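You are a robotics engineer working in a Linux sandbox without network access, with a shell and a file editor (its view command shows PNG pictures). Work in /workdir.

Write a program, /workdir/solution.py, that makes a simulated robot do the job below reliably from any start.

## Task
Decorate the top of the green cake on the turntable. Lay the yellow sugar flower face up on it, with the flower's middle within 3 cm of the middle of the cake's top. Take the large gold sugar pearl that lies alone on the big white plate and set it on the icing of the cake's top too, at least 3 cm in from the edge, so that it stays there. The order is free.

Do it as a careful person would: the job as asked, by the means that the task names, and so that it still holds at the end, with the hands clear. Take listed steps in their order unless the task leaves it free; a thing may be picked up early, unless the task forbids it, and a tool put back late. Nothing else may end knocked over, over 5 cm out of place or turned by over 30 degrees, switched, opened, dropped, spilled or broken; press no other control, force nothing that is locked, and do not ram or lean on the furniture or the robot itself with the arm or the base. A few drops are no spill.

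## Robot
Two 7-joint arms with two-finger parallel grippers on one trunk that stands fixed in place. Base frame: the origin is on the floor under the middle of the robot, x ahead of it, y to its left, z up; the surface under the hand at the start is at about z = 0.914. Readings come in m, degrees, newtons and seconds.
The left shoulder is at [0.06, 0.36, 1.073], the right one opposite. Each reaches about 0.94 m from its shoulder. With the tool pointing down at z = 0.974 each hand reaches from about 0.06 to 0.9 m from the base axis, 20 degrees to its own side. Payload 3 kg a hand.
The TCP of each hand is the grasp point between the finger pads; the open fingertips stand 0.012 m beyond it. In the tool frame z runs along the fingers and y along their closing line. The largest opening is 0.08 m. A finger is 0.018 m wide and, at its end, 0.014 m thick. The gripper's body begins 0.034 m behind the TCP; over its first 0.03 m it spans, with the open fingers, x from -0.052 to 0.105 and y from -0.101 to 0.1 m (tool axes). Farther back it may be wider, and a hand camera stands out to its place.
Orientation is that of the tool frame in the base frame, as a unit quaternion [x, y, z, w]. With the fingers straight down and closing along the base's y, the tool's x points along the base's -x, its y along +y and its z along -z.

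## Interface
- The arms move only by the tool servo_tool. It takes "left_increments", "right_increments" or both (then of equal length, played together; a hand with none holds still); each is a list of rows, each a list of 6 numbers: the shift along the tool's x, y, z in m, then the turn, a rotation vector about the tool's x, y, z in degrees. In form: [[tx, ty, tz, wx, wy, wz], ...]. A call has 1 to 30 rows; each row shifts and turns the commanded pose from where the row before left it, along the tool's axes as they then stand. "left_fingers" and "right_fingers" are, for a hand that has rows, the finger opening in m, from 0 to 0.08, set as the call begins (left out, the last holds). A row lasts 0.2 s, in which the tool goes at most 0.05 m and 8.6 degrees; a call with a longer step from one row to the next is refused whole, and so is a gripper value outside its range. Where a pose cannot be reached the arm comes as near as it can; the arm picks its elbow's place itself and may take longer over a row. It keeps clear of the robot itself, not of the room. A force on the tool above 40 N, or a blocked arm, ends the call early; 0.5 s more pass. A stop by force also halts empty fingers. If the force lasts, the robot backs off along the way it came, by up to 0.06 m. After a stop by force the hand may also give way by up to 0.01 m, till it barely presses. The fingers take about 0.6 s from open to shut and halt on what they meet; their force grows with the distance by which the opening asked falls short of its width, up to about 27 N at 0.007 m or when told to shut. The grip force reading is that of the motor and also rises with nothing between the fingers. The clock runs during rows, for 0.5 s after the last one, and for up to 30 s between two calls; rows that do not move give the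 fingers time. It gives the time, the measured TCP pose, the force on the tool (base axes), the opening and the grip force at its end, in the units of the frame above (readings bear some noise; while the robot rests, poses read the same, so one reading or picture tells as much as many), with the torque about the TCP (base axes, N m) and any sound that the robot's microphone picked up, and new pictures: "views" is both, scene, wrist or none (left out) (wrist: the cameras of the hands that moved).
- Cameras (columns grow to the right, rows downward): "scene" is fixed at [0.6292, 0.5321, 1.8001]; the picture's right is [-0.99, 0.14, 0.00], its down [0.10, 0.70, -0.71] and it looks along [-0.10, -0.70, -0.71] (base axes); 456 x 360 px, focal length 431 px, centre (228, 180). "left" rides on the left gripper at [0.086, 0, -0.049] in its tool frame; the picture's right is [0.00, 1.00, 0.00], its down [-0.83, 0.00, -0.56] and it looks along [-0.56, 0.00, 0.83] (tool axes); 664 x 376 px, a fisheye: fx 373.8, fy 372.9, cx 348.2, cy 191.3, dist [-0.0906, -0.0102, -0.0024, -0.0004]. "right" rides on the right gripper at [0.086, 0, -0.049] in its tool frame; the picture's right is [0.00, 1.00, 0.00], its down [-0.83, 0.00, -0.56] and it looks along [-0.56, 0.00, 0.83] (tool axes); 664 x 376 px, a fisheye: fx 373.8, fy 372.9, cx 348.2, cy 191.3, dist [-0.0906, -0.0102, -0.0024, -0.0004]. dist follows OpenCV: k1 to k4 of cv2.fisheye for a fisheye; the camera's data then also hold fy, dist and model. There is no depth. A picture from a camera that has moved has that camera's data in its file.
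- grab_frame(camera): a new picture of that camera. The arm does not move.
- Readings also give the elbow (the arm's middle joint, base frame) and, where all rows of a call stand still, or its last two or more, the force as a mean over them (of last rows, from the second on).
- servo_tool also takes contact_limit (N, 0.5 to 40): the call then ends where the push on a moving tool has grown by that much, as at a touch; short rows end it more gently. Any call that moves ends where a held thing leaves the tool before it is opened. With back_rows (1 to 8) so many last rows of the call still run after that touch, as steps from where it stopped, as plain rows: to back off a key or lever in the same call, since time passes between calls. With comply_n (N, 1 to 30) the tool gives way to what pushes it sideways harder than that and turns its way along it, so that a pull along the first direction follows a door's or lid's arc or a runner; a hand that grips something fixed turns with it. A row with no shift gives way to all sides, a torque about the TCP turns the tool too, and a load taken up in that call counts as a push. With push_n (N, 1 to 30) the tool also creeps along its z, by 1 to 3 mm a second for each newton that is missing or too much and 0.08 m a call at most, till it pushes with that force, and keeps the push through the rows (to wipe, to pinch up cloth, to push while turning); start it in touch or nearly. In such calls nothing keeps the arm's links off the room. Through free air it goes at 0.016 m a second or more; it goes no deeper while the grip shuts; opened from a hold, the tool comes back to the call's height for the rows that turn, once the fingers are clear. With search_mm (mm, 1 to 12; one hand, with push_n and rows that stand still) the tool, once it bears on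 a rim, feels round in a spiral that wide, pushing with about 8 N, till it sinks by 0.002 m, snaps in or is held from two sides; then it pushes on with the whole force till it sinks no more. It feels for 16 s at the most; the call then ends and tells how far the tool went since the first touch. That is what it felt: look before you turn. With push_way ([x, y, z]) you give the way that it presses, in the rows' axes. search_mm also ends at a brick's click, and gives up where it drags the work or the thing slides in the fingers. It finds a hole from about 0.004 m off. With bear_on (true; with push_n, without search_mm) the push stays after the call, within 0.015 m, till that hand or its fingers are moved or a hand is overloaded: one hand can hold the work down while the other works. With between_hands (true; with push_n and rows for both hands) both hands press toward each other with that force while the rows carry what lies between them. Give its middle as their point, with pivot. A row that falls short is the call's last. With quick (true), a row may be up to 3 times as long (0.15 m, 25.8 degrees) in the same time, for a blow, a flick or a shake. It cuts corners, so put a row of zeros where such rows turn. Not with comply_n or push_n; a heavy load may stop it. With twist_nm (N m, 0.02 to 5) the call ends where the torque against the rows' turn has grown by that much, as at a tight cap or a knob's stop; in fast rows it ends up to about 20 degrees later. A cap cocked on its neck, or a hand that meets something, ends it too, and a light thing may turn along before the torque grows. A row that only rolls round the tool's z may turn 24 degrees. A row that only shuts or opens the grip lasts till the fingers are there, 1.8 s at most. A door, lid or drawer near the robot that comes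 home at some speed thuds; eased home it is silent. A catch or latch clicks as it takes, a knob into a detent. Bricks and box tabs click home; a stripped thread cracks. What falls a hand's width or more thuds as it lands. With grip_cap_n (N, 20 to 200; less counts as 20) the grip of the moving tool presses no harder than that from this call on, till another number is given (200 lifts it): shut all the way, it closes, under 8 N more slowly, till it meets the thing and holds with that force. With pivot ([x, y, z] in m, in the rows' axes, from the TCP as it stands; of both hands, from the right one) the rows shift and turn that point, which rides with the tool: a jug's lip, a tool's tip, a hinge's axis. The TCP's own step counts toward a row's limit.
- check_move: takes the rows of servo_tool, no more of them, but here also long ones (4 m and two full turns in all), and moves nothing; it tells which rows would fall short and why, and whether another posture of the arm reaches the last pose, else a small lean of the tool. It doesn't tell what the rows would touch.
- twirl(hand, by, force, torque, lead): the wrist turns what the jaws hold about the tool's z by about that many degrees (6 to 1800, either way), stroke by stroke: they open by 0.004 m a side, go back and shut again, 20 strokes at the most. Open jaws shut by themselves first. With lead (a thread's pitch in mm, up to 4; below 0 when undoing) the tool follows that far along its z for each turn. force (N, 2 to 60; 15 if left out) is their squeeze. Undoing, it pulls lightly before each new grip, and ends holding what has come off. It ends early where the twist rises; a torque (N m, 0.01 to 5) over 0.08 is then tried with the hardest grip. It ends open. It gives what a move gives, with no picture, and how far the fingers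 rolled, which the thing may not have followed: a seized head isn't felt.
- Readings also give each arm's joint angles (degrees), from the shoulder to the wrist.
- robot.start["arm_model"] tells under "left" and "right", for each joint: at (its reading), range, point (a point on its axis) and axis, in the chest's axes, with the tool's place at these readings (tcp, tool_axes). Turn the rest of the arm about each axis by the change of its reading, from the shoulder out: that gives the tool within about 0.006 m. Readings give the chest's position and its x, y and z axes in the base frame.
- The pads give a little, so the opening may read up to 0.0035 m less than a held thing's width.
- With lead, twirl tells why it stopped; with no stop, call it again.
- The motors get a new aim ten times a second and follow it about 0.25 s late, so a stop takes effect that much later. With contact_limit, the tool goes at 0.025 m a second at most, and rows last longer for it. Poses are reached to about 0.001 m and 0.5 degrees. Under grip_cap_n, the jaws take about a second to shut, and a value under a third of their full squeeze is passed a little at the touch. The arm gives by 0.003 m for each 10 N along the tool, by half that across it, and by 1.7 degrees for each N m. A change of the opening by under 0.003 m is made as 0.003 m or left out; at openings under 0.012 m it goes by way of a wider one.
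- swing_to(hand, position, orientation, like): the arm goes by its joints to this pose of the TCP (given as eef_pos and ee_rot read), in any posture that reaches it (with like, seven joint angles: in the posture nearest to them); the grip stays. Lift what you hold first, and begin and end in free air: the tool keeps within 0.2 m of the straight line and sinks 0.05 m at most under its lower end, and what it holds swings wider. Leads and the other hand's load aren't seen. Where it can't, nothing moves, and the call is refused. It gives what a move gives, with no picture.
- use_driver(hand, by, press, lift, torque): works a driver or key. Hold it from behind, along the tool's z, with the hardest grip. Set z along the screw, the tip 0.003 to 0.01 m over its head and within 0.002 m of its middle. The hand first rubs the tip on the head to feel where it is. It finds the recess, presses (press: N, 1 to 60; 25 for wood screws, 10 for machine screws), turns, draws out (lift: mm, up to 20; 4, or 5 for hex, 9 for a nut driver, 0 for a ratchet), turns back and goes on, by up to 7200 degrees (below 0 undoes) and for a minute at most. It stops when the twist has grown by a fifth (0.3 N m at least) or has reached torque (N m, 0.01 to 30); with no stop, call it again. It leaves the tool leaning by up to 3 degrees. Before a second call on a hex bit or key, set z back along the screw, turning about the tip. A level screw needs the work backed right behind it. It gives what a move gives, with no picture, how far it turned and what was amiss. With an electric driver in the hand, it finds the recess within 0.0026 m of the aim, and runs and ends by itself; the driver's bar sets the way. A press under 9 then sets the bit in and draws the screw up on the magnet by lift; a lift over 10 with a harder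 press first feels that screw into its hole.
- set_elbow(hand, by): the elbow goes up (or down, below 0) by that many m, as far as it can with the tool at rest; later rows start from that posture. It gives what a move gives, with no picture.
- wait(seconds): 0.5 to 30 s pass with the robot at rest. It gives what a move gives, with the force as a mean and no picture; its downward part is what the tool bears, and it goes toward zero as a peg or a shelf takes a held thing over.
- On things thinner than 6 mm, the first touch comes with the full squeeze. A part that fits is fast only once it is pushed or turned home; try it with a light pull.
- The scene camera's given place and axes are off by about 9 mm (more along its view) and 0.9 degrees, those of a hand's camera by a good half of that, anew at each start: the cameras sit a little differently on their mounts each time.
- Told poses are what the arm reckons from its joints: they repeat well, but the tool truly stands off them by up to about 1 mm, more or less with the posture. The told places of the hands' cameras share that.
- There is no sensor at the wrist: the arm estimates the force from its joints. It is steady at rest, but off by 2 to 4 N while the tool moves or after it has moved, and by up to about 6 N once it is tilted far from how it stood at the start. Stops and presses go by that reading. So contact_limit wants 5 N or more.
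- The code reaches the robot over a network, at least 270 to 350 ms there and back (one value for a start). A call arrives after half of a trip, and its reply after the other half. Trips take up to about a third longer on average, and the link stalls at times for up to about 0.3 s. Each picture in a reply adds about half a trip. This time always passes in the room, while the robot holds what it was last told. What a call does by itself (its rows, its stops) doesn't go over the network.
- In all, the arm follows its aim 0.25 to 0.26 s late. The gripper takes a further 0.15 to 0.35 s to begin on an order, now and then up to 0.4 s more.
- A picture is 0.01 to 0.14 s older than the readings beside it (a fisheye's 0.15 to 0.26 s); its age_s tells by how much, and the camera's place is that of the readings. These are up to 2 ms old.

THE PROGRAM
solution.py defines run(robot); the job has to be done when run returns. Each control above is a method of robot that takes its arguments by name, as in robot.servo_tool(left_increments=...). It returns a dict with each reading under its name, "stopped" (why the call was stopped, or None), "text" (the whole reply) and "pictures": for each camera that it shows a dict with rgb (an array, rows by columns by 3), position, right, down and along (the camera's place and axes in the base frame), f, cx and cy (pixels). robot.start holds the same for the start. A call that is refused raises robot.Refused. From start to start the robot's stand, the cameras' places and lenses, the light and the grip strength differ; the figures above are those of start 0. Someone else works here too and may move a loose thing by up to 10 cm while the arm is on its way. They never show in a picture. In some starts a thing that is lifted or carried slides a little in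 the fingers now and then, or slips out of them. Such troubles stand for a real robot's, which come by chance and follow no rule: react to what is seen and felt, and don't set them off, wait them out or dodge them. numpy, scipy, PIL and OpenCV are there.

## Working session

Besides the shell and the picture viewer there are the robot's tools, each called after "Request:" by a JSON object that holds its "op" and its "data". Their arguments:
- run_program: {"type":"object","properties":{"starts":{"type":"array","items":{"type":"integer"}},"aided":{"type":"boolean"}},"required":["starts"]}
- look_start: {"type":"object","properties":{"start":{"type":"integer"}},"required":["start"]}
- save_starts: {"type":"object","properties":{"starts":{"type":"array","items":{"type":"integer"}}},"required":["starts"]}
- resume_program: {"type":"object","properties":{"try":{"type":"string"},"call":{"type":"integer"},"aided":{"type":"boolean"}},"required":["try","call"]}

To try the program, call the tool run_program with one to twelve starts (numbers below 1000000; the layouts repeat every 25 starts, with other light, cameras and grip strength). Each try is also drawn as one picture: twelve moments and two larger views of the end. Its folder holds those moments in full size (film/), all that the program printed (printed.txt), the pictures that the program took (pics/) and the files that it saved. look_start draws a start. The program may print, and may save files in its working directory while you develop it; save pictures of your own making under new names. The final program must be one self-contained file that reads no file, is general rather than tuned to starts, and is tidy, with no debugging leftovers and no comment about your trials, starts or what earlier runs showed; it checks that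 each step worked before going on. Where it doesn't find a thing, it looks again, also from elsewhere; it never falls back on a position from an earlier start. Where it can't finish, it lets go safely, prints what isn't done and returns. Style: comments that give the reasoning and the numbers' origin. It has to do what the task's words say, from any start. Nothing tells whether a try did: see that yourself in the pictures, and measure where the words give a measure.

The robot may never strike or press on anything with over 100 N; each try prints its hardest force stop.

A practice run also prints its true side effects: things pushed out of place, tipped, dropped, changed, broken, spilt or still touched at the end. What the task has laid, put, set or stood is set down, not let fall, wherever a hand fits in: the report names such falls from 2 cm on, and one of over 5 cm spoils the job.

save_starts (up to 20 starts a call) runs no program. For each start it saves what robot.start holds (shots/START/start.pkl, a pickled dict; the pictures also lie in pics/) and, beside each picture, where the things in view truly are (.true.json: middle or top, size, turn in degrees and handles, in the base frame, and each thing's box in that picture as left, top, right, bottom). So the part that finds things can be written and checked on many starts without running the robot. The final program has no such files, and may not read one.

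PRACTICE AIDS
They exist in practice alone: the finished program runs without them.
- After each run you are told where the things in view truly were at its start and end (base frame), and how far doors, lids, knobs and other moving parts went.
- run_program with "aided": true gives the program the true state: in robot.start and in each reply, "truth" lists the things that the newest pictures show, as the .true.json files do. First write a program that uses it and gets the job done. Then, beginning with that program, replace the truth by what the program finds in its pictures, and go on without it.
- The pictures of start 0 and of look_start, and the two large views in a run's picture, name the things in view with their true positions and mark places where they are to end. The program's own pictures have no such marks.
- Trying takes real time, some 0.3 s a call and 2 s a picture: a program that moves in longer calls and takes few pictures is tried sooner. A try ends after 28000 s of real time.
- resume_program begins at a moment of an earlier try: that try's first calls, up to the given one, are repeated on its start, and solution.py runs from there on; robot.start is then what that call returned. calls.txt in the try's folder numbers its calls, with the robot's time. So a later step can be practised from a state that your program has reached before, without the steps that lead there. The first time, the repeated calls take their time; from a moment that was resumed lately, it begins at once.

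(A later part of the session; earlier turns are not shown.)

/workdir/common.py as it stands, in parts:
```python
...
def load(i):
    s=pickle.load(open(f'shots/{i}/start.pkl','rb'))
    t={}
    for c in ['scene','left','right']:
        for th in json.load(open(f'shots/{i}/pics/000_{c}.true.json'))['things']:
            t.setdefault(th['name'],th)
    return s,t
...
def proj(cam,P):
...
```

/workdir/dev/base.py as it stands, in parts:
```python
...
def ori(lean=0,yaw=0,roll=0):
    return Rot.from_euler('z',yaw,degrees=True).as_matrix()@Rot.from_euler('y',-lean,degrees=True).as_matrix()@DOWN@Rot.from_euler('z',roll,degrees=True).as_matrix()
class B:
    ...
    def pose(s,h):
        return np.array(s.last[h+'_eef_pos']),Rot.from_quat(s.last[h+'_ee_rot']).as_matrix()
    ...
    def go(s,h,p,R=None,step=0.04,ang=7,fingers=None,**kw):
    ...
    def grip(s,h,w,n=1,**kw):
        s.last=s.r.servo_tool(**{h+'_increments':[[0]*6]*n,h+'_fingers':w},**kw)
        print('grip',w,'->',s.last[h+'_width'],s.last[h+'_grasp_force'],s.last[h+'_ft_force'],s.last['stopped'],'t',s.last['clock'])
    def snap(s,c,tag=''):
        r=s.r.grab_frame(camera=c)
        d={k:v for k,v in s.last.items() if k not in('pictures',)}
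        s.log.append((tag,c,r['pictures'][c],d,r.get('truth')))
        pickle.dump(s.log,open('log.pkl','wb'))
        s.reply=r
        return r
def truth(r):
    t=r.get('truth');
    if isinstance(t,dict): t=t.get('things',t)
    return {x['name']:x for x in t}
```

```bash
cd /workdir; ls runs/003_start0 runs/003_start0/pics; cat runs/003_start0/calls.txt | cut -c1-150 | head -40; python3 -c "
from common import *
L=pickle.load(open('runs/003_start0/log.pkl','rb'))
ims=[]
for k,(tag,c,p,d,t) in enumerate(L):
    print(k,tag,c,[ (x['name'],x.get('centre')) for x in t if 'flower' in x['name']])
    im=np.zeros((376,664,3),np.uint8);r=p['rgb'][...,::-1];im[:r.shape[0],:r.shape[1]]=r;cv2.putText(im,f'{k} {tag} {c}',(5,15),0,0.5,(0,0,255));ims.append(im)
while len(ims)%3: ims.append(ims[0]*0)
cv2.imwrite('/tmp/a.png',np.vstack([np.hstack(ims[i:i+3]) for i in range(0,len(ims),3)]))
"
```

```text
runs/003_start0:
calls.txt
film
film.png
log.pkl
pics
printed.txt
solution.py

runs/003_start0/pics:
000_left.json
000_left.png
000_right.json
000_right.png
000_scene.json
000_scene.png
005_left.json
005_left.png
007_left.json
007_left.png
008_right.json
008_right.png
011_left.json
011_left.png
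013_right.json
013_right.png
014_left.json
014_left.png
016_scene.json
016_scene.png
018_right.json
018_right.png
020_right.json
020_right.png
026_right.json
026_right.png
028_right.json
028_right.png
030_right.json
030_right.png
034_right.json
034_right.png
036_right.json
036_right.png
037_scene.json
037_scene.png
1 1.9 s servo_tool
2 5.6 s servo_tool
3 7.8 s servo_tool
4 8.2 s grab_frame
5 10.0 s servo_tool
6 10.3 s grab_frame
7 10.9 s grab_frame
8 12.9 s servo_tool
9 13.3 s grab_frame
10 15.4 s servo_tool
11 15.8 s grab_frame
12 16.3 s grab_frame
13 16.9 s grab_frame
14 18.6 s servo_tool
15 18.9 s grab_frame
16 20.9 s servo_tool
17 21.3 s grab_frame
18 24.4 s servo_tool
19 28.4 s servo_tool
20 31.0 s servo_tool
21 31.4 s grab_frame
22 32.9 s servo_tool
23 33.3 s grab_frame
24 34.9 s servo_tool
25 35.2 s grab_frame
26 37.0 s servo_tool
27 39.0 s servo_tool
28 39.4 s grab_frame
29 41.1 s servo_tool
30 41.4 s grab_frame
31 42.0 s grab_frame
0 side left [('yellow sugar flower', [0.54, -0.1, 0.918])]
1 side left [('yellow sugar flower', [0.54, -0.1, 0.918])]
2 f30 right [('yellow sugar flower', [0.54, -0.1, 0.918])]
3 side30 left [('yellow sugar flower', [0.54, -0.1, 0.918])]
4 cup right [('yellow sugar flower', [0.54, -0.1, 0.918])]
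5 cup left [('yellow sugar flower', [0.54, -0.1, 0.918])]
6 cup scene [('yellow sugar flower', [0.54, -0.1, 0.918])]
7 cup right [('yellow sugar flower', [0.54, -0.1, 0.918])]
8 cup right [('yellow sugar flower', [0.54, -0.1, 0.918])]
9 fl right [('yellow sugar flower', [0.54, -0.1, 0.918])]
10 fl right [('yellow sugar flower', [0.491, -0.177, 0.918])]
11 fl right [('yellow sugar flower', [0.491, -0.177, 0.918])]
12 pe right [('yellow sugar flower', [0.491, -0.177, 0.918])]
13 pe right [('yellow sugar flower', [0.491, -0.177, 0.918])]
14 pe scene [('yellow sugar flower', [0.491, -0.177, 0.918])]
```

View /tmp/a.png

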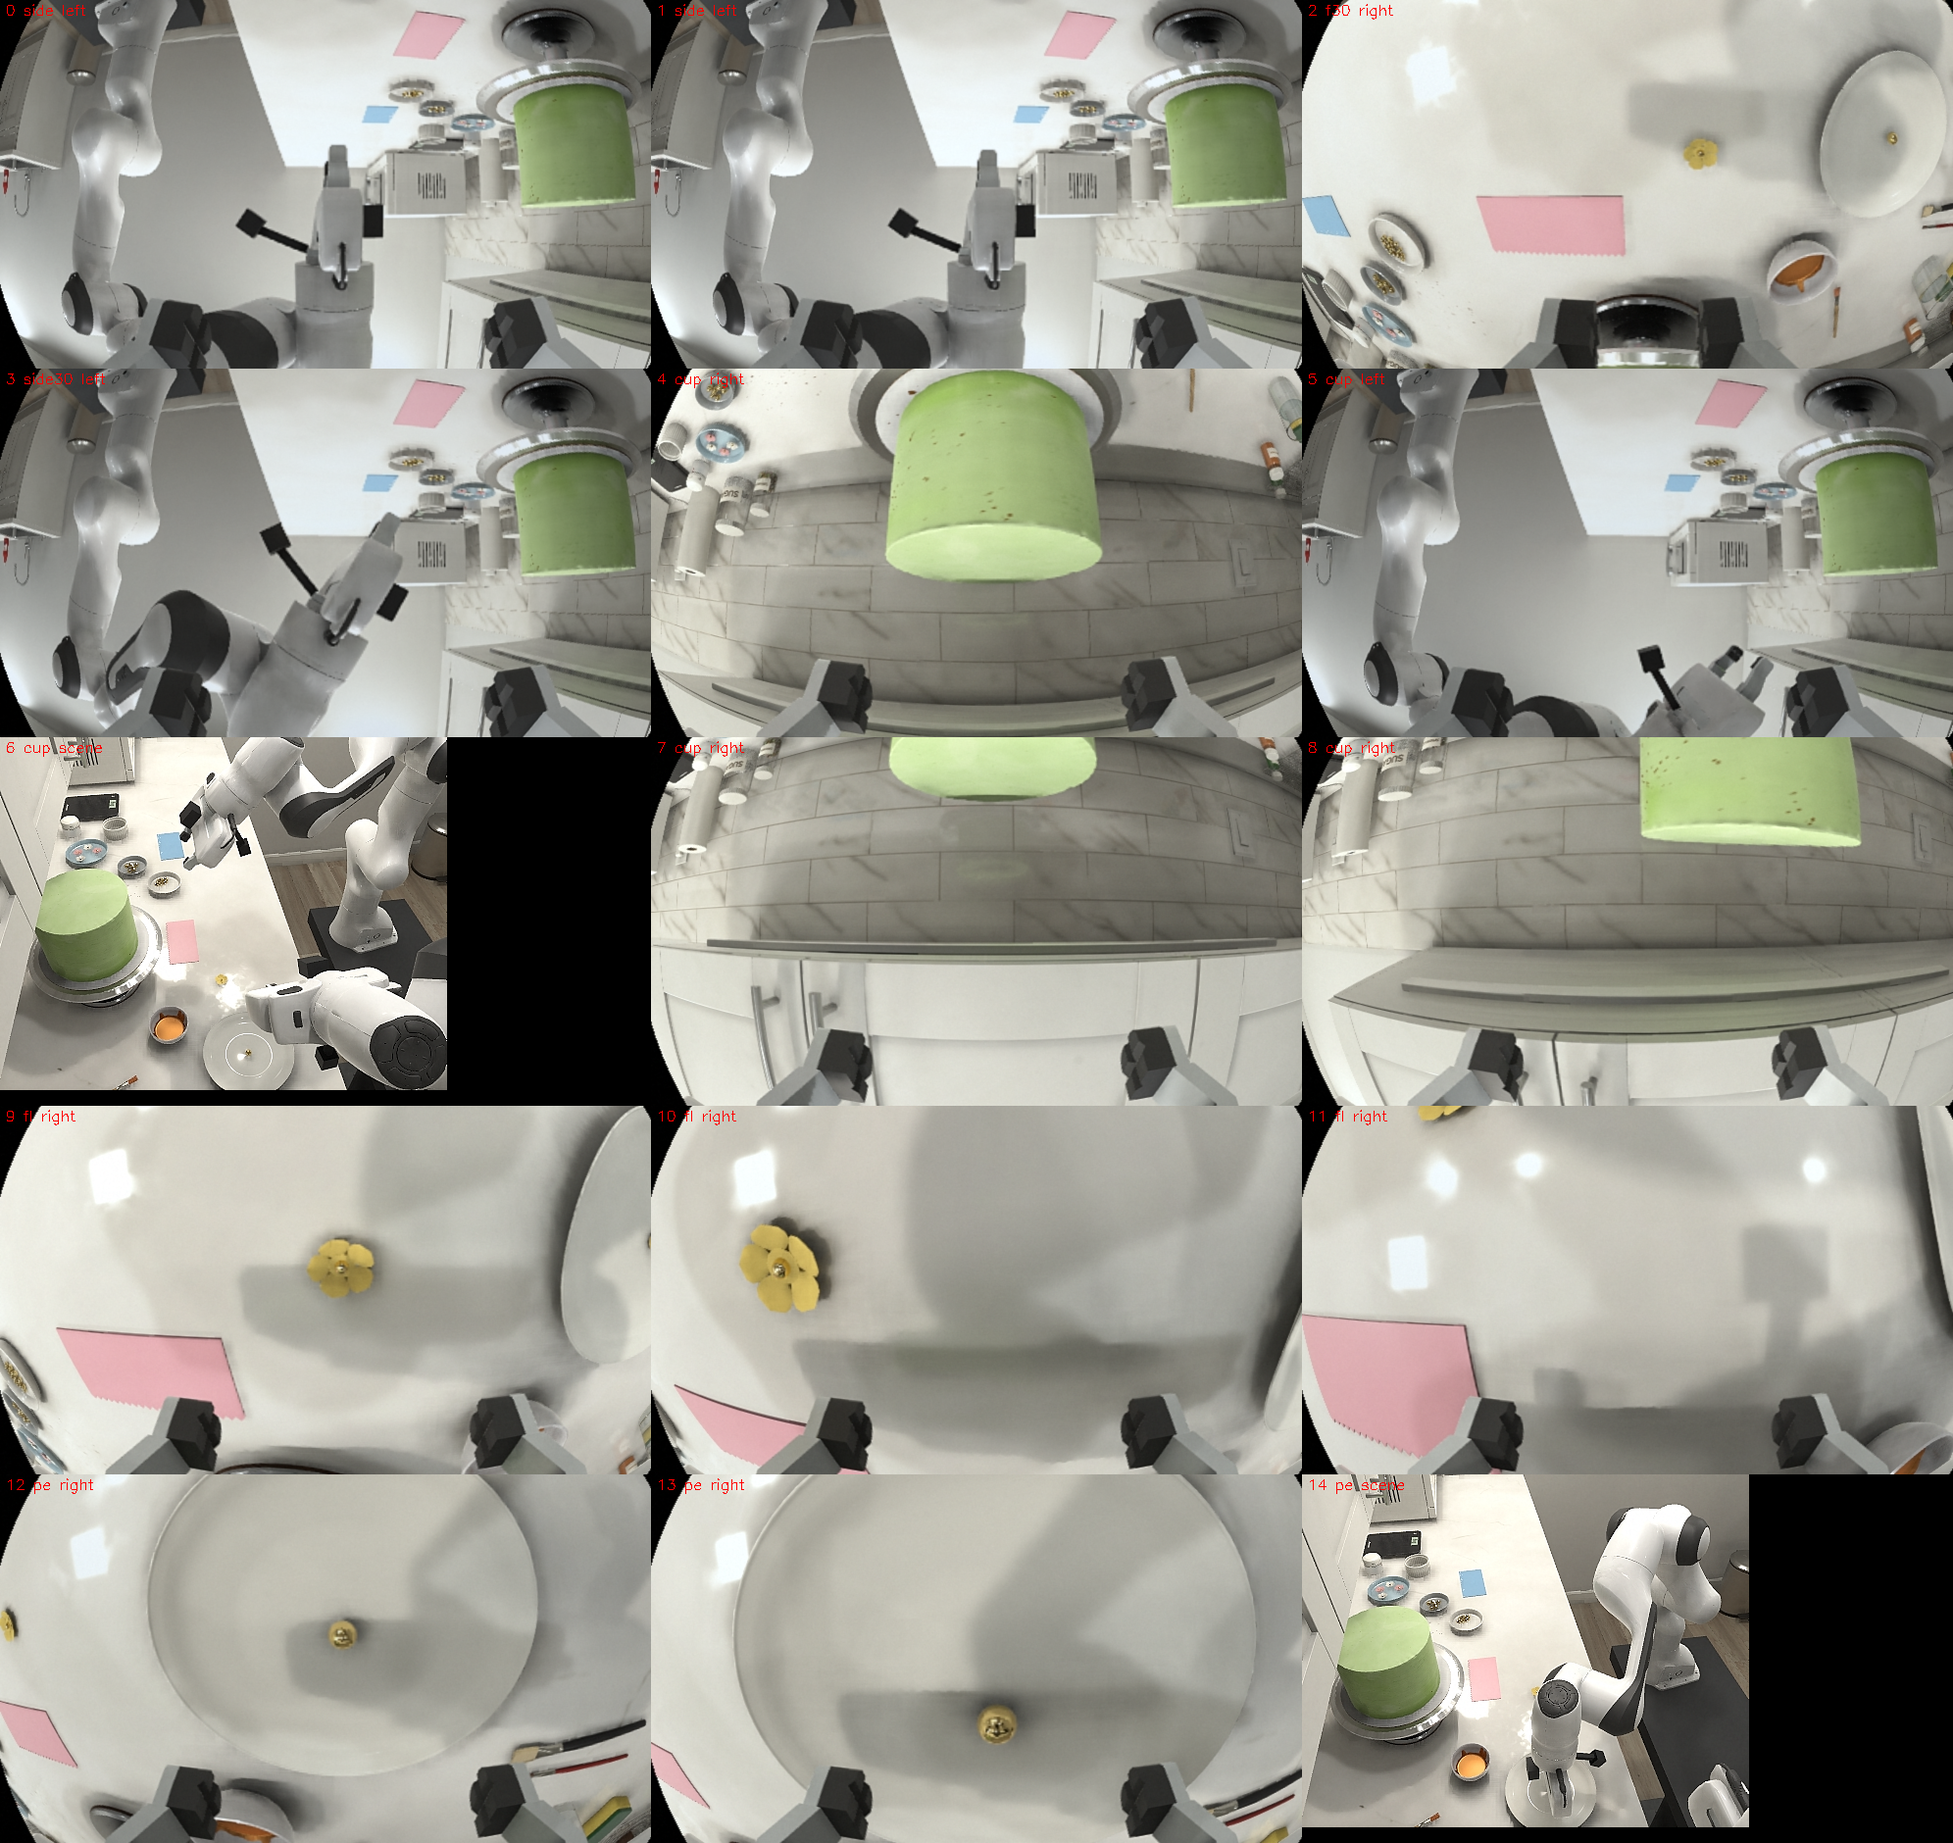

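```bash
cd /workdir; cat > /tmp/m.py <<'E'
from common import *
from scipy.spatial.transform import Rotation as Rot
L=pickle.load(open('runs/003_start0/log.pkl','rb'))
tag,c,p,d,t=L[0]
P=np.array(d['right_eef_pos']);R=Rot.from_quat(d['right_ee_rot']).as_matrix()
s=0.0003
xs=np.arange(0.16,-0.09,-s);zs=np.arange(-0.2,0.03,s)
X,Z=np.meshgrid(xs,zs)
W=P+X.reshape(-1,1)*R[:,0]+Z.reshape(-1,1)*R[:,2]+0.012*R[:,1]
uv=proj(p,W).astype(np.float32)
im=cv2.remap(p['rgb'][...,::-1],uv[:,0].reshape(X.shape),uv[:,1].reshape(X.shape),cv2.INTER_CUBIC)
for x in np.arange(-0.08,0.16,0.02):
    u=int((0.16-x)/s);cv2.line(im,(u,0),(u,2000),(0,0,255));cv2.putText(im,f'{x:.2f}',(u,12),0,0.4,(255,0,0))
for z in np.arange(-0.2,0.03,0.02):
    v=int((z+0.2)/s);cv2.line(im,(0,v),(2000,v),(0,0,255));cv2.putText(im,f'{z:.2f}',(0,v),0,0.4,(255,0,0))
# cupboard edge overlay
out=[]
for k in (7,8):
    p=L[k][2];i2=cv2.resize(p['rgb'][...,::-1],None,fx=1.5,fy=1.5,interpolation=cv2.INTER_CUBIC)
    for (x,z,col) in [(0.815,1.372,(0,0,255)),(0.825,1.385,(255,0,0))]:
        ys=np.linspace(-0.6,0.3,20)
        for u in proj(p,np.c_[ys*0+x,ys,ys*0+z]): cv2.circle(i2,tuple(((u+.5)*1.5-.5).round().astype(int)),1,col,-1)
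    out.append(i2)
o=np.vstack(out);im=np.vstack([im,np.zeros((o.shape[0]-im.shape[0],im.shape[1],3),np.uint8)])
cv2.imwrite('/tmp/a.png',np.hstack([im,o]))
E
PYTHONPATH=. python3 /tmp/m.py
```

```text
Traceback (most recent call last):
  File "/tmp/m.py", line 1, in <module>
    from common import *
  File "/workdir/common.py", line 9, in <module>
    import cv2
ModuleNotFoundError: No module named 'cv2'
```

View /tmp/a.png

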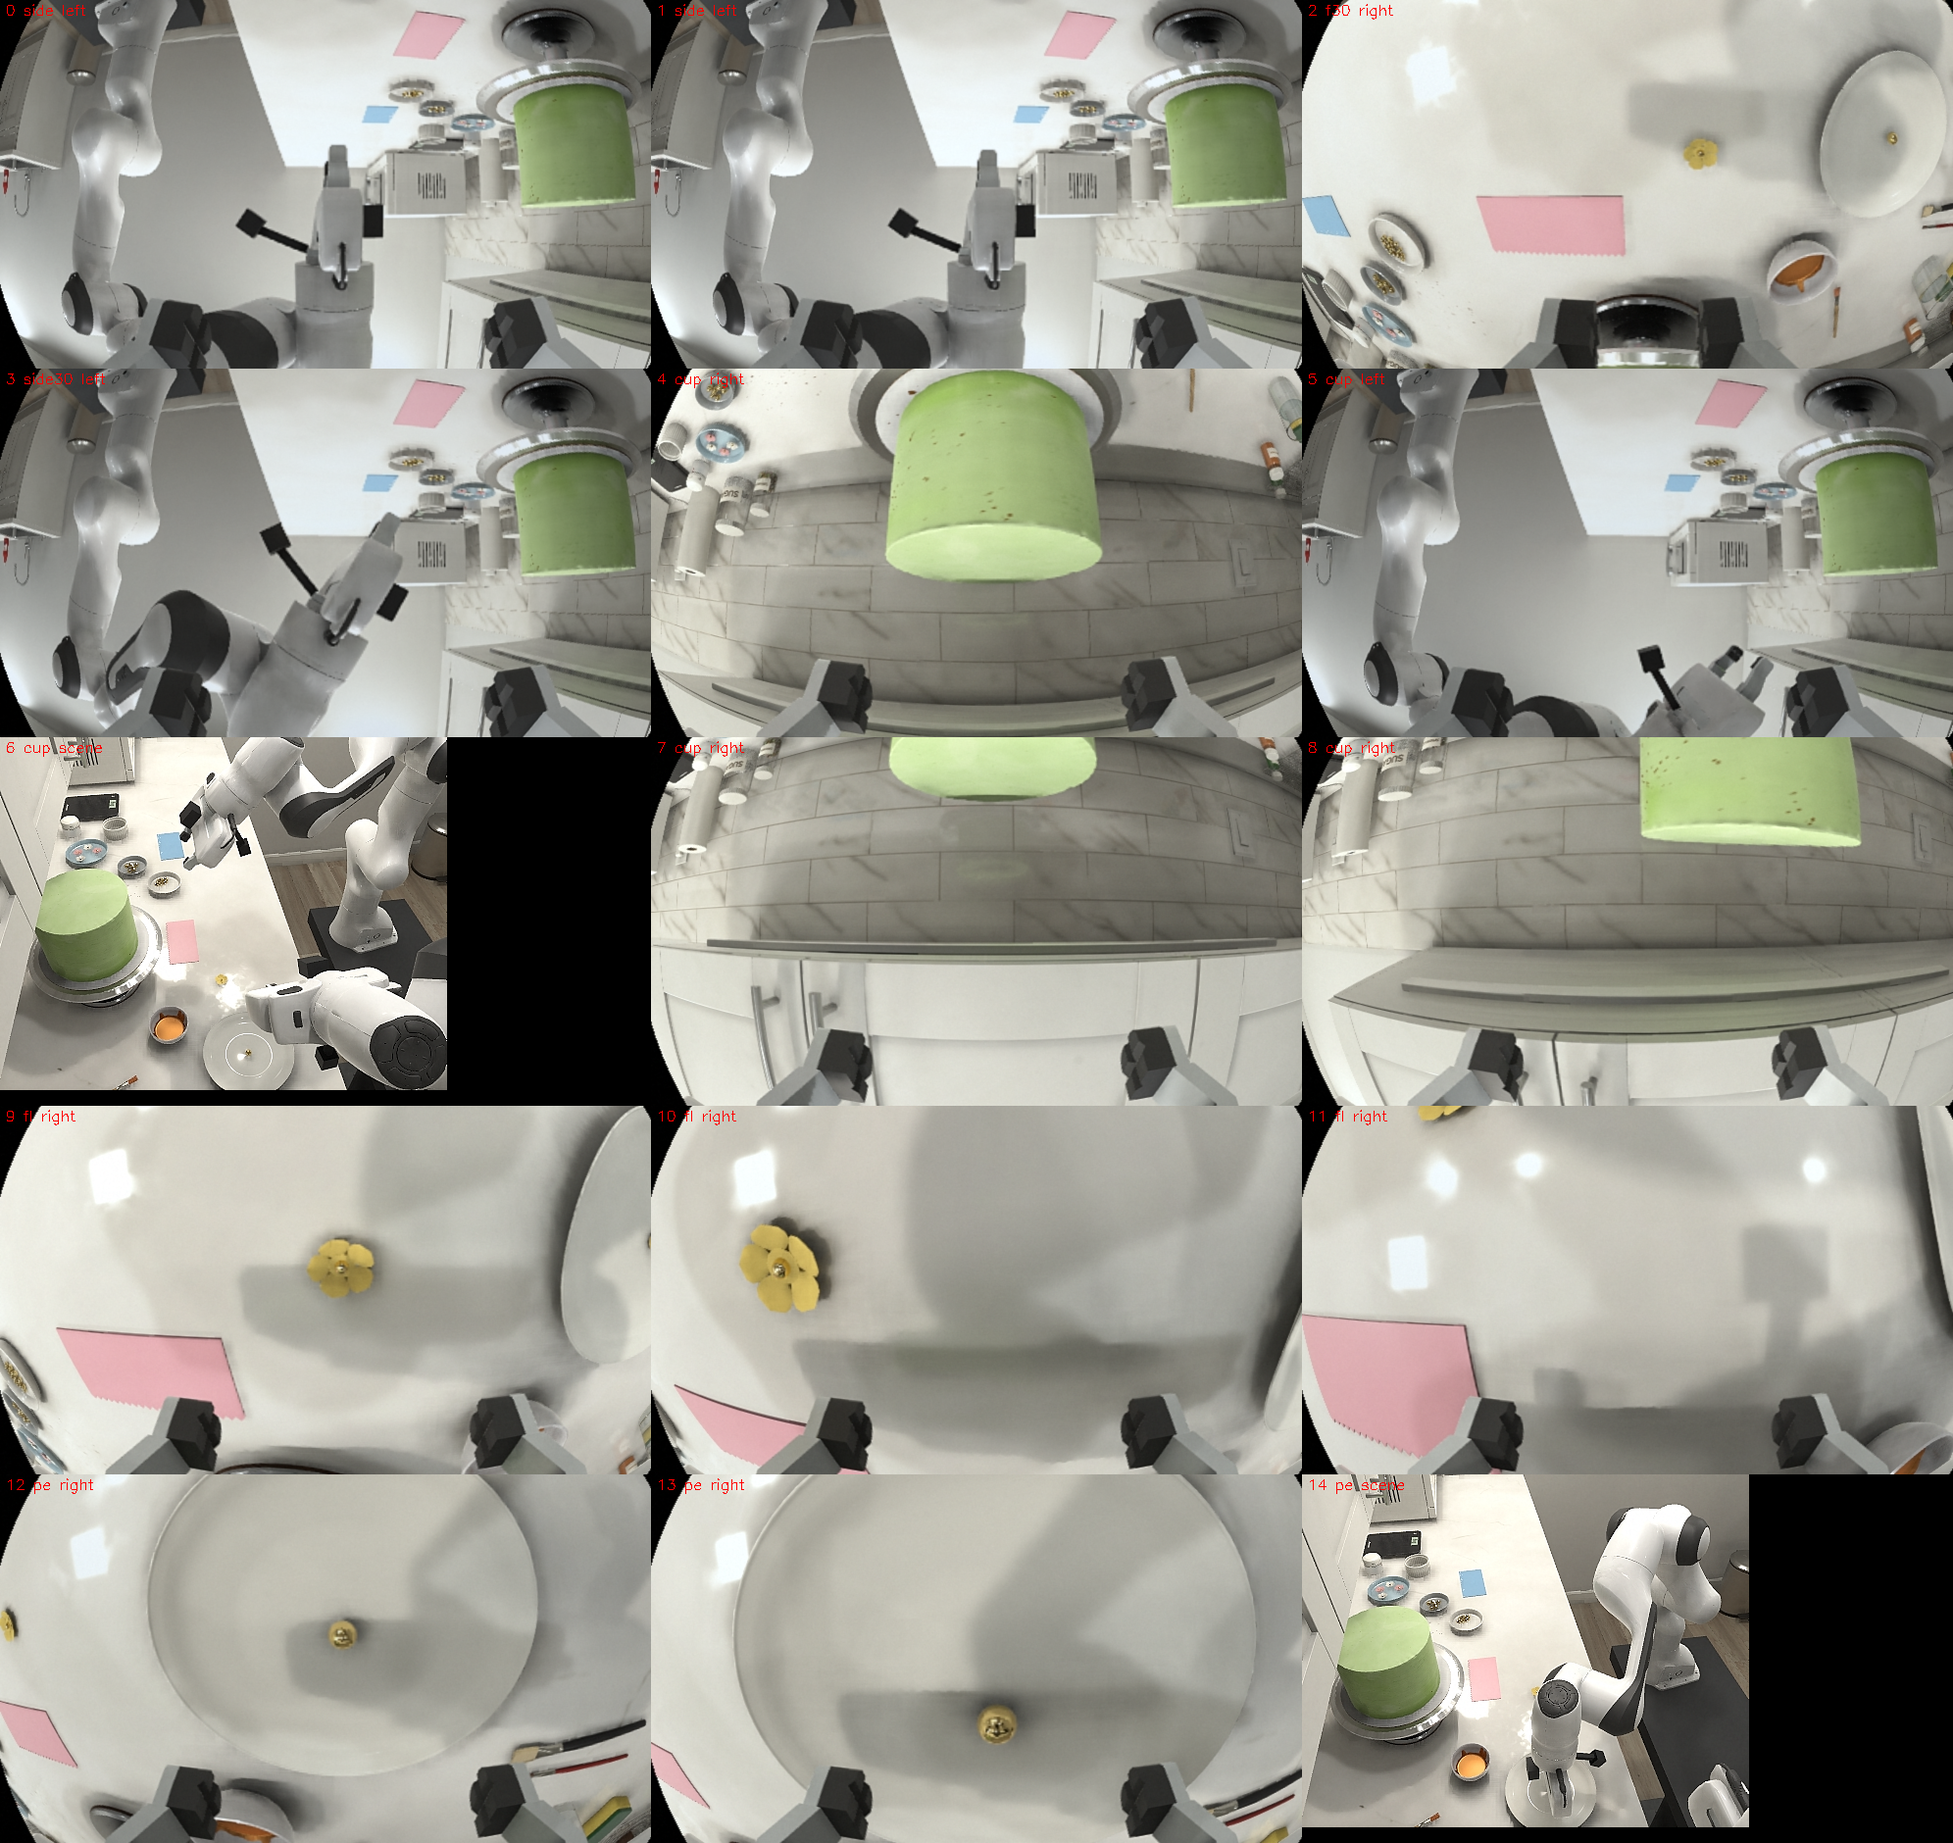

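```bash
cd /workdir; python3 - < /tmp/m.py && echo ok
```

```text
ok
```

View /tmp/a.png

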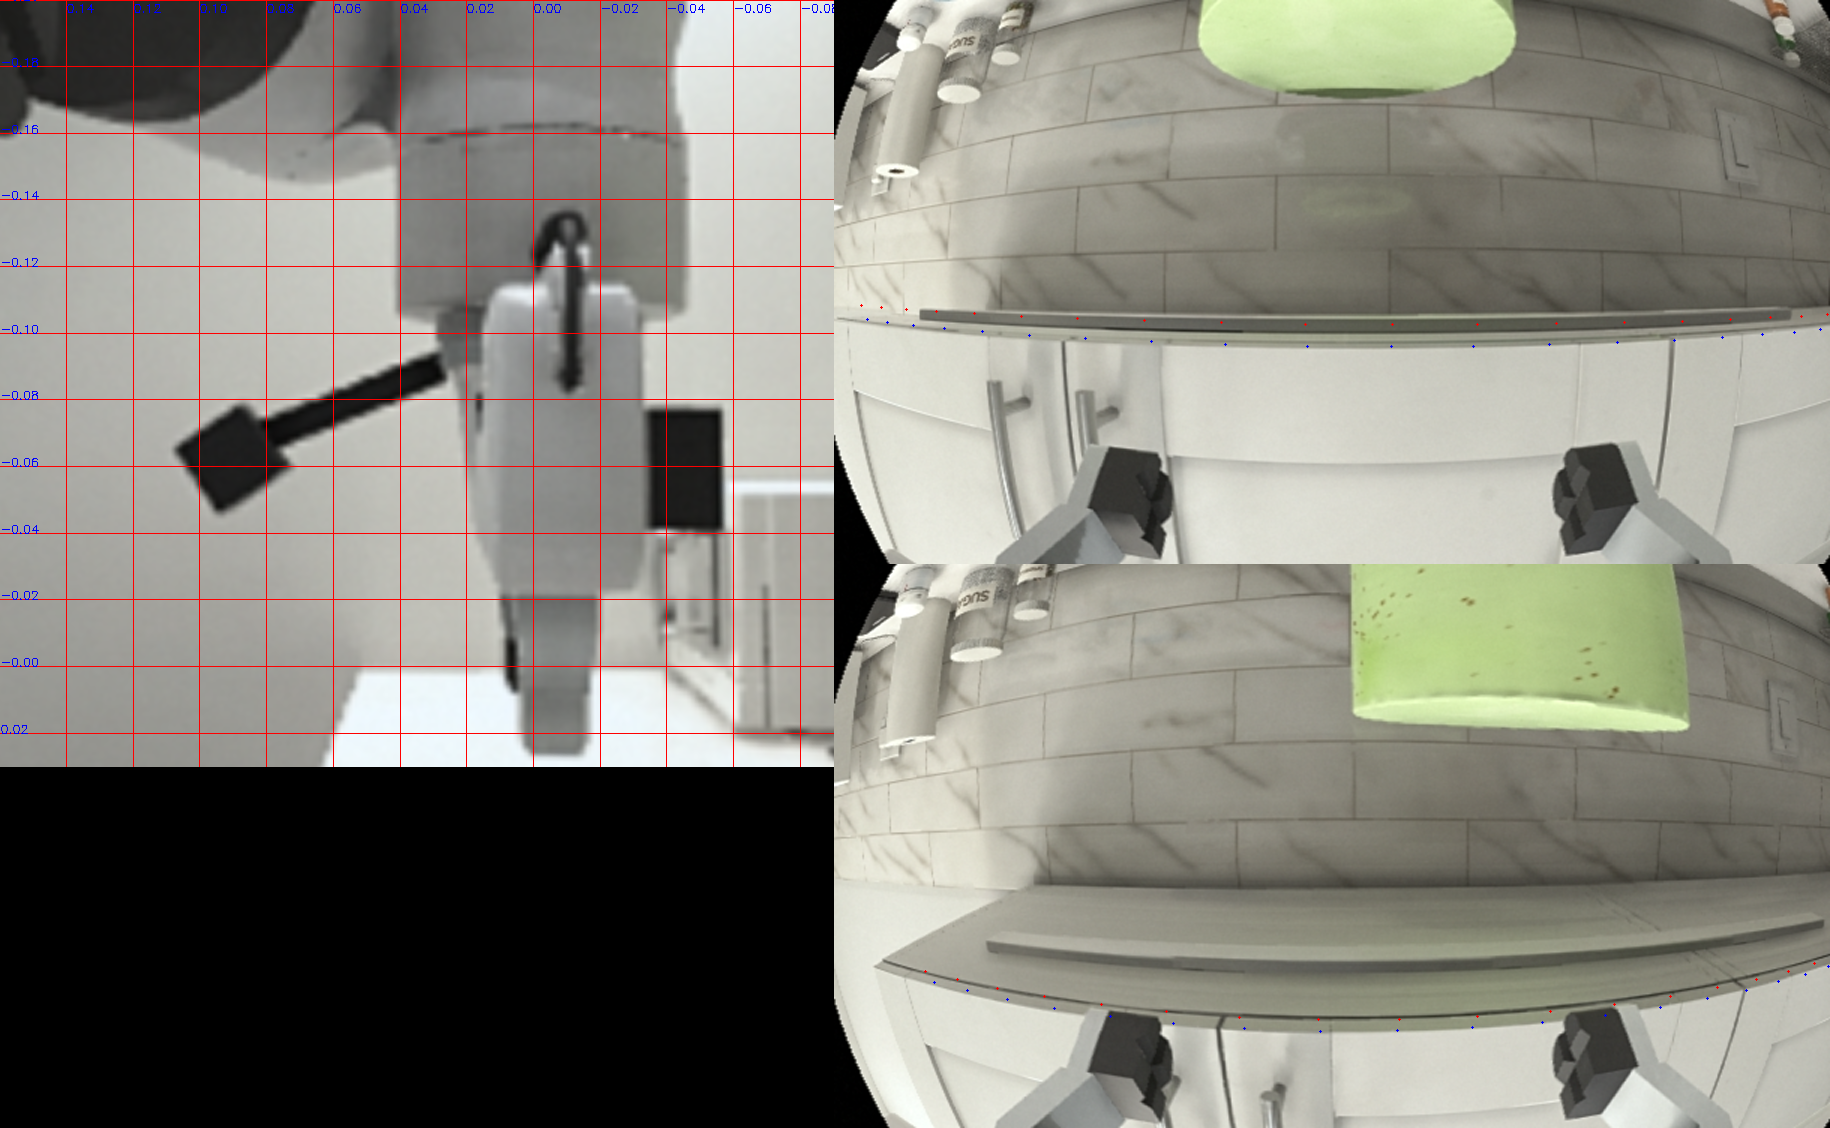

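```bash
cd /workdir; cat dev/base.py > solution.py; cat >> solution.py <<'E'
def lookat(cam,target,):
    # left tool pose that puts its camera at cam, looking at target, with the hand above
    a=np.array(target,float)-cam;a/=np.linalg.norm(a)
    yaw=np.degrees(np.arctan2(a[1],a[0]));lean=np.degrees(np.arccos(-a[2]))-34
    R=ori(lean,yaw);return np.array(cam)-R@[0.086,0,-0.049],R
def steps(b,n,d=0.0005):
    for i in range(n):
        p,R=b.pose('right')
        b.last=b.r.servo_tool(right_increments=[[*map(float,R.T@[0,0,-d]),0,0,0],[0]*6,[0]*6,[0]*6])
        print('  step',i,b.last['right_eef_pos'],b.last['right_ft_force'],b.last['right_wrist_torque'],b.last['right_width'],b.last['stopped'])
        if i==0: print(b.last['text']); f0=b.last['right_ft_force'][2]
        if abs(b.last['right_ft_force'][2]-f0)>5: break
def run(robot):
    b=B(robot)
    T=truth(robot.start)
    fl=np.array(T['yellow sugar flower']['centre']);ck=np.array(T['cake top']['top']);pe=np.array(T['large gold pearl']['centre'])
    b.go('left',[0.40,0.30,1.30],ori(0,0))
    L=22
    for k in range(3):
        b.go('right',fl+[0,0,0.08],ori(L,0),fingers=0.05);b.snap('right','fl')
        b.go('right',fl+[0,0,0.035],ori(L,0))
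        T=truth(b.snap('right','fl'));f2=np.array(T['yellow sugar flower']['centre']);print(T['yellow sugar flower'])
        if np.linalg.norm(f2-fl)<0.003:break
        fl=f2
    R=ori(L,0);g=np.r_[fl[:2],0.914+0.0145+0.0015]+[-0.001,0,0]
    b.go('left',*lookat(g+[0,0.24,0.13],g))
    b.go('right',g,R,step=0.004,contact_limit=6)
    b.snap('right','pre');b.snap('left','pre')
    b.grip('right',0.0,n=1,grip_cap_n=20)
    b.snap('right','held');b.snap('left','held')
    b.go('right',g+[0,0,0.04],R,step=0.01)
    print(truth(b.snap('right','lift'))['yellow sugar flower']);b.snap('left','lift')
    b.go('left',[0.50,0.25,1.30],ori(40,-70))
    R=ori(27,0)
    b.go('right',[ck[0]-0.2,ck[1],ck[2]+0.05],R)
    b.snap('right','before')
    b.go('left',*lookat(ck+[-0.10,0.28,0.04],ck))
    b.go('right',ck+[-0.015,0,0.035],R,step=0.02,contact_limit=8)
    print(truth(b.snap('right','over'))['yellow sugar flower']);b.snap('left','over');b.snap('scene','over')
    b.go('right',ck+[-0.015,0,0.021],R,step=0.004)
    steps(b,16)
    print(truth(b.snap('right','down'))['yellow sugar flower']);b.snap('left','down')
    b.grip('right',0.045)
    b.go('right',ck+[-0.02,0,0.035],R,step=0.004)
    b.go('right',[ck[0]-0.2,ck[1],ck[2]+0.05],R)
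    print(truth(b.snap('right','after'))['yellow sugar flower'])
    b.go('left',[0.45,0.45,1.30],ori(20,-30))
    L=18;R=ori(L,0)
    for k in range(3):
        b.go('right',pe+[0,0,0.08],R,fingers=0.035);b.snap('right','pe')
        b.go('right',pe+[0,0,0.035],R)
        T=truth(b.snap('right','pe'));f2=np.array(T['large gold pearl']['centre']);print(T['large gold pearl'])
        if np.linalg.norm(f2-pe)<0.003:break
        pe=f2
    g=pe-R@[0.002,0,0.0075]
    b.go('right',g,R,step=0.004,contact_limit=6)
    b.grip('right',0.0,n=1,grip_cap_n=20)
    b.snap('right','held')
    b.go('right',g+[0,0,0.06],R,step=0.01)
    b.go('right',[ck[0]-0.2,ck[1],ck[2]+0.05],R)
    b.go('left',*lookat(ck+[-0.10,0.28,0.04],ck))
    t=ck+[-0.05,0.0,0.007]-R@[0.002,0,0.0075]
    b.go('right',t+[0,0,0.02],R,step=0.02,contact_limit=8)
    print(truth(b.snap('right','over'))['large gold pearl']);b.snap('left','over')
    b.go('right',t+[0,0,0.004],R,step=0.004)
    steps(b,16)
    print(truth(b.snap('right','down'))['large gold pearl']);b.snap('left','down')
    b.grip('right',0.025)
    b.go('right',t+[-0.005,0,0.025],R,step=0.004)
    b.go('right',[ck[0]-0.2,ck[1],ck[2]+0.08],R)
    print(truth(b.snap('right','after'))['large gold pearl'])
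    robot.wait(seconds=10)
    print(truth(b.snap('right','after'))['large gold pearl'])
E
cat > dev/mont.py <<'E'
import sys,pickle,cv2,numpy as np
L=pickle.load(open(sys.argv[1]+'/log.pkl','rb'))
idx=[int(a) for a in sys.argv[2:]] or range(len(L))
ims=[]
for k in idx:
    tag,c,p=L[k][:3]
    im=np.zeros((376,664,3),np.uint8);r=p['rgb'][::-1,::-1,::-1] if c!='scene' else p['rgb'][...,::-1];im[:r.shape[0],:r.shape[1]]=r;cv2.putText(im,f'{k} {tag} {c}',(5,15),0,0.5,(0,0,255));ims.append(im)
while len(ims)%3: ims.append(ims[0]*0)
cv2.imwrite('/tmp/a.png',np.vstack([np.hstack(ims[i:i+3]) for i in range(0,len(ims),3)]))
E
```

```text
(no output)
```

Request:
{"op": "run_program", "data": {"starts": [0], "aided": true}}

```text
start 0: the program ran to its end; ended at 159 s after 85 calls; force stops 0; side effects: none; picture: runs/004_start0/film.png
truly, at the start (base frame, m): yellow sugar flower middle [0.54, -0.1, 0.918], turned -90.0 degrees; cake top top [0.835, -0.147, 1.197], turned -90.0 degrees; large gold pearl middle [0.51, 0.11, 0.927], turned -90.0 degrees
truly, at the end (base frame, m): yellow sugar flower middle [0.821, -0.146, 1.201], turned -89.0 degrees; cake top top [0.835, -0.146, 1.197], turned -88.0 degrees; large gold pearl middle [0.785, -0.147, 1.204], turned -89.0 degrees; green cake middle [0.835, -0.146, 1.122], turned -88.0 degrees; cake board middle [0.832, -0.149, 1.045], turned -88.0 degrees; turntable platter middle [0.831, -0.155, 1.037], turned to 1.5 degrees (shut 0.0, open 360.0); small paint bowl middle [0.678, 0.029, 0.937], turned -90.0 degrees; wooden paint brush bristles middle [0.762, 0.13, 0.918], turned to 0.3 degrees (shut 0.0, open 55.0); wooden paint brush middle [0.841, 0.164, 0.918], turned -156.0 degrees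; pink icing comb middle [0.63, -0.25, 0.915], turned -90.0 degrees; cake turntable middle [0.831, -0.155, 0.968], turned -90.0 degrees; wide black brush bristles middle [0.62, 0.249, 0.92], turned to 0.4 degrees (shut 0.0, open 55.0); fine red brush bristles middle [0.652, 0.266, 0.917], turned to 0.3 degrees (shut 0.0, open 55.0); side plate middle [0.51, 0.11, 0.924], turned -90.0 degrees; rinsing glass middle [0.76, 0.35, 0.96], turned -90.0 degrees
truly, parts that move: wide black brush bristles turns from 0 (shut) to 55 (open) degrees: 0.4 at the start, 0.4 to 0.4 on the way, 0.4 at the end; turntable platter turns from 0 (shut) to 360 (open) degrees: 0 at the start, 0 to 2.1 on the way, 1.5 at the end; wooden paint brush bristles turns from 0 (shut) to 55 (open) degrees: 0.3 at the start, 0.3 to 0.3 on the way, 0.3 at the end; fine red brush bristles turns from 0 (shut) to 55 (open) degrees: 0.3 at the start, 0.3 to 0.3 on the way, 0.3 at the end
004, 0.988, 0.001, 0.156]
right_ft_force: [0.5, 0.4, 2.8]
right_mean force: [0.54, 0.41, 2.79]
right_wrist_torque: [0.01, 0.01, 0.09]
right_width: 0.0128
right_grasp_force: 15.5
right_joint angles: [2.2, 30.7, 23.9, 61.4, -19.0, 73.5, 23.7]
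right_elbow: [0.285, -0.3181, 1.306]
right joints allow a turn about the tool's z of: [100.0, -240.0]
chest position: [-0.0, -0.0, 1.073]
chest axes: [[1.0, 0.0, 0.0], [0.0, 1.0, 0.0], [0.0, 0.0, 1.0]]
  step 1 [0.7851, -0.1464, 1.2153] [0.5, 0.4, 2.8] [-0.03, 0.03, 0.09] 0.0128 None
  step 2 [0.7849, -0.1466, 1.2142] [0.3, 0.5, 3.0] [0.0, 0.04, 0.11] 0.0128 None
  step 3 [0.7849, -0.1466, 1.2141] [0.2, 0.5, 3.0] [-0.02, 0.05, 0.11] 0.0128 None
  step 4 [0.7848, -0.1464, 1.2133] [-0.1, -0.3, 2.8] [0.04, -0.01, 0.18] 0.0128 None
  step 5 [0.7848, -0.1464, 1.2132] [-0.2, -0.4, 2.7] [0.05, 0.0, 0.18] 0.0128 None
  step 6 [0.7849, -0.1466, 1.2122] [0.2, -0.1, 2.6] [0.06, 0.02, 0.15] 0.0128 None
  step 7 [0.7849, -0.1466, 1.2121] [0.3, -0.1, 2.5] [0.06, 0.01, 0.15] 0.0128 None
  step 8 [0.7851, -0.1466, 1.2115] [0.0, 0.2, 4.4] [0.03, 0.04, 0.12] 0.0128 None
  step 9 [0.7851, -0.1467, 1.2115] [0.6, 0.0, 5.2] [0.02, 0.0, 0.11] 0.0128 None
  step 10 [0.7851, -0.1466, 1.2115] [1.6, 0.5, 4.6] [-0.05, -0.04, 0.09] 0.0128 None
  step 11 [0.785, -0.1467, 1.2115] [1.4, 0.7, 6.4] [-0.07, 0.01, 0.03] 0.0128 None
  step 12 [0.785, -0.1467, 1.2114] [1.8, 0.1, 6.3] [-0.04, 0.04, 0.04] 0.0128 None
  step 13 [0.7849, -0.1468, 1.2115] [2.4, 0.0, 6.0] [-0.07, -0.03, 0.11] 0.0128 None
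  step 14 [0.7848, -0.1468, 1.2114] [2.1, 0.0, 6.4] [-0.08, -0.07, 0.12] 0.0128 None
  step 15 [0.7848, -0.1469, 1.2114] [1.5, 0.1, 8.8] [-0.09, -0.02, 0.08] 0.0128 None
{'name': 'large gold pearl', 'centre': [0.785, -0.147, 1.204], 'size': [0.014, 0.014, 0.014], 'yaw': -89.0, 'tilt': 1, 'foot_top_z': [1.197, 1.211]}
grip 0.025 -> 0.0249 0.1 [1.1, -0.6, 3.9] None t 142.8
right to [ 0.7796 -0.147   1.2368] err [ 1.   0.1 -0.8] ang 0.35 None F [0.6, 0.8, 1.3] w 0.0249 0.0 j [3.3, 30.8, 23.5, 58.0, -19.2, 76.7, 23.7] t 145.2
right to [ 0.635 -0.147  1.277] err [-0.1 -0.1 -0.2] ang 0.13 None F [0.2, 0.8, 1.4] w 0.0249 0.2 j [-3.2, -0.4, 25.3, 93.8, -7.0, 69.8, 23.7] t 147.0
{'name': 'large gold pearl', 'centre': [0.785, -0.147, 1.204], 'size': [0.014, 0.014, 0.014], 'yaw': -89.0, 'tilt': 1, 'foot_top_z': [1.197, 1.211]}
{'name': 'large gold pearl', 'centre': [0.785, -0.147, 1.204], 'size': [0.014, 0.014, 0.014], 'yaw': -89.0, 'tilt': 1, 'foot_top_z': [1.197, 1.211]}
```

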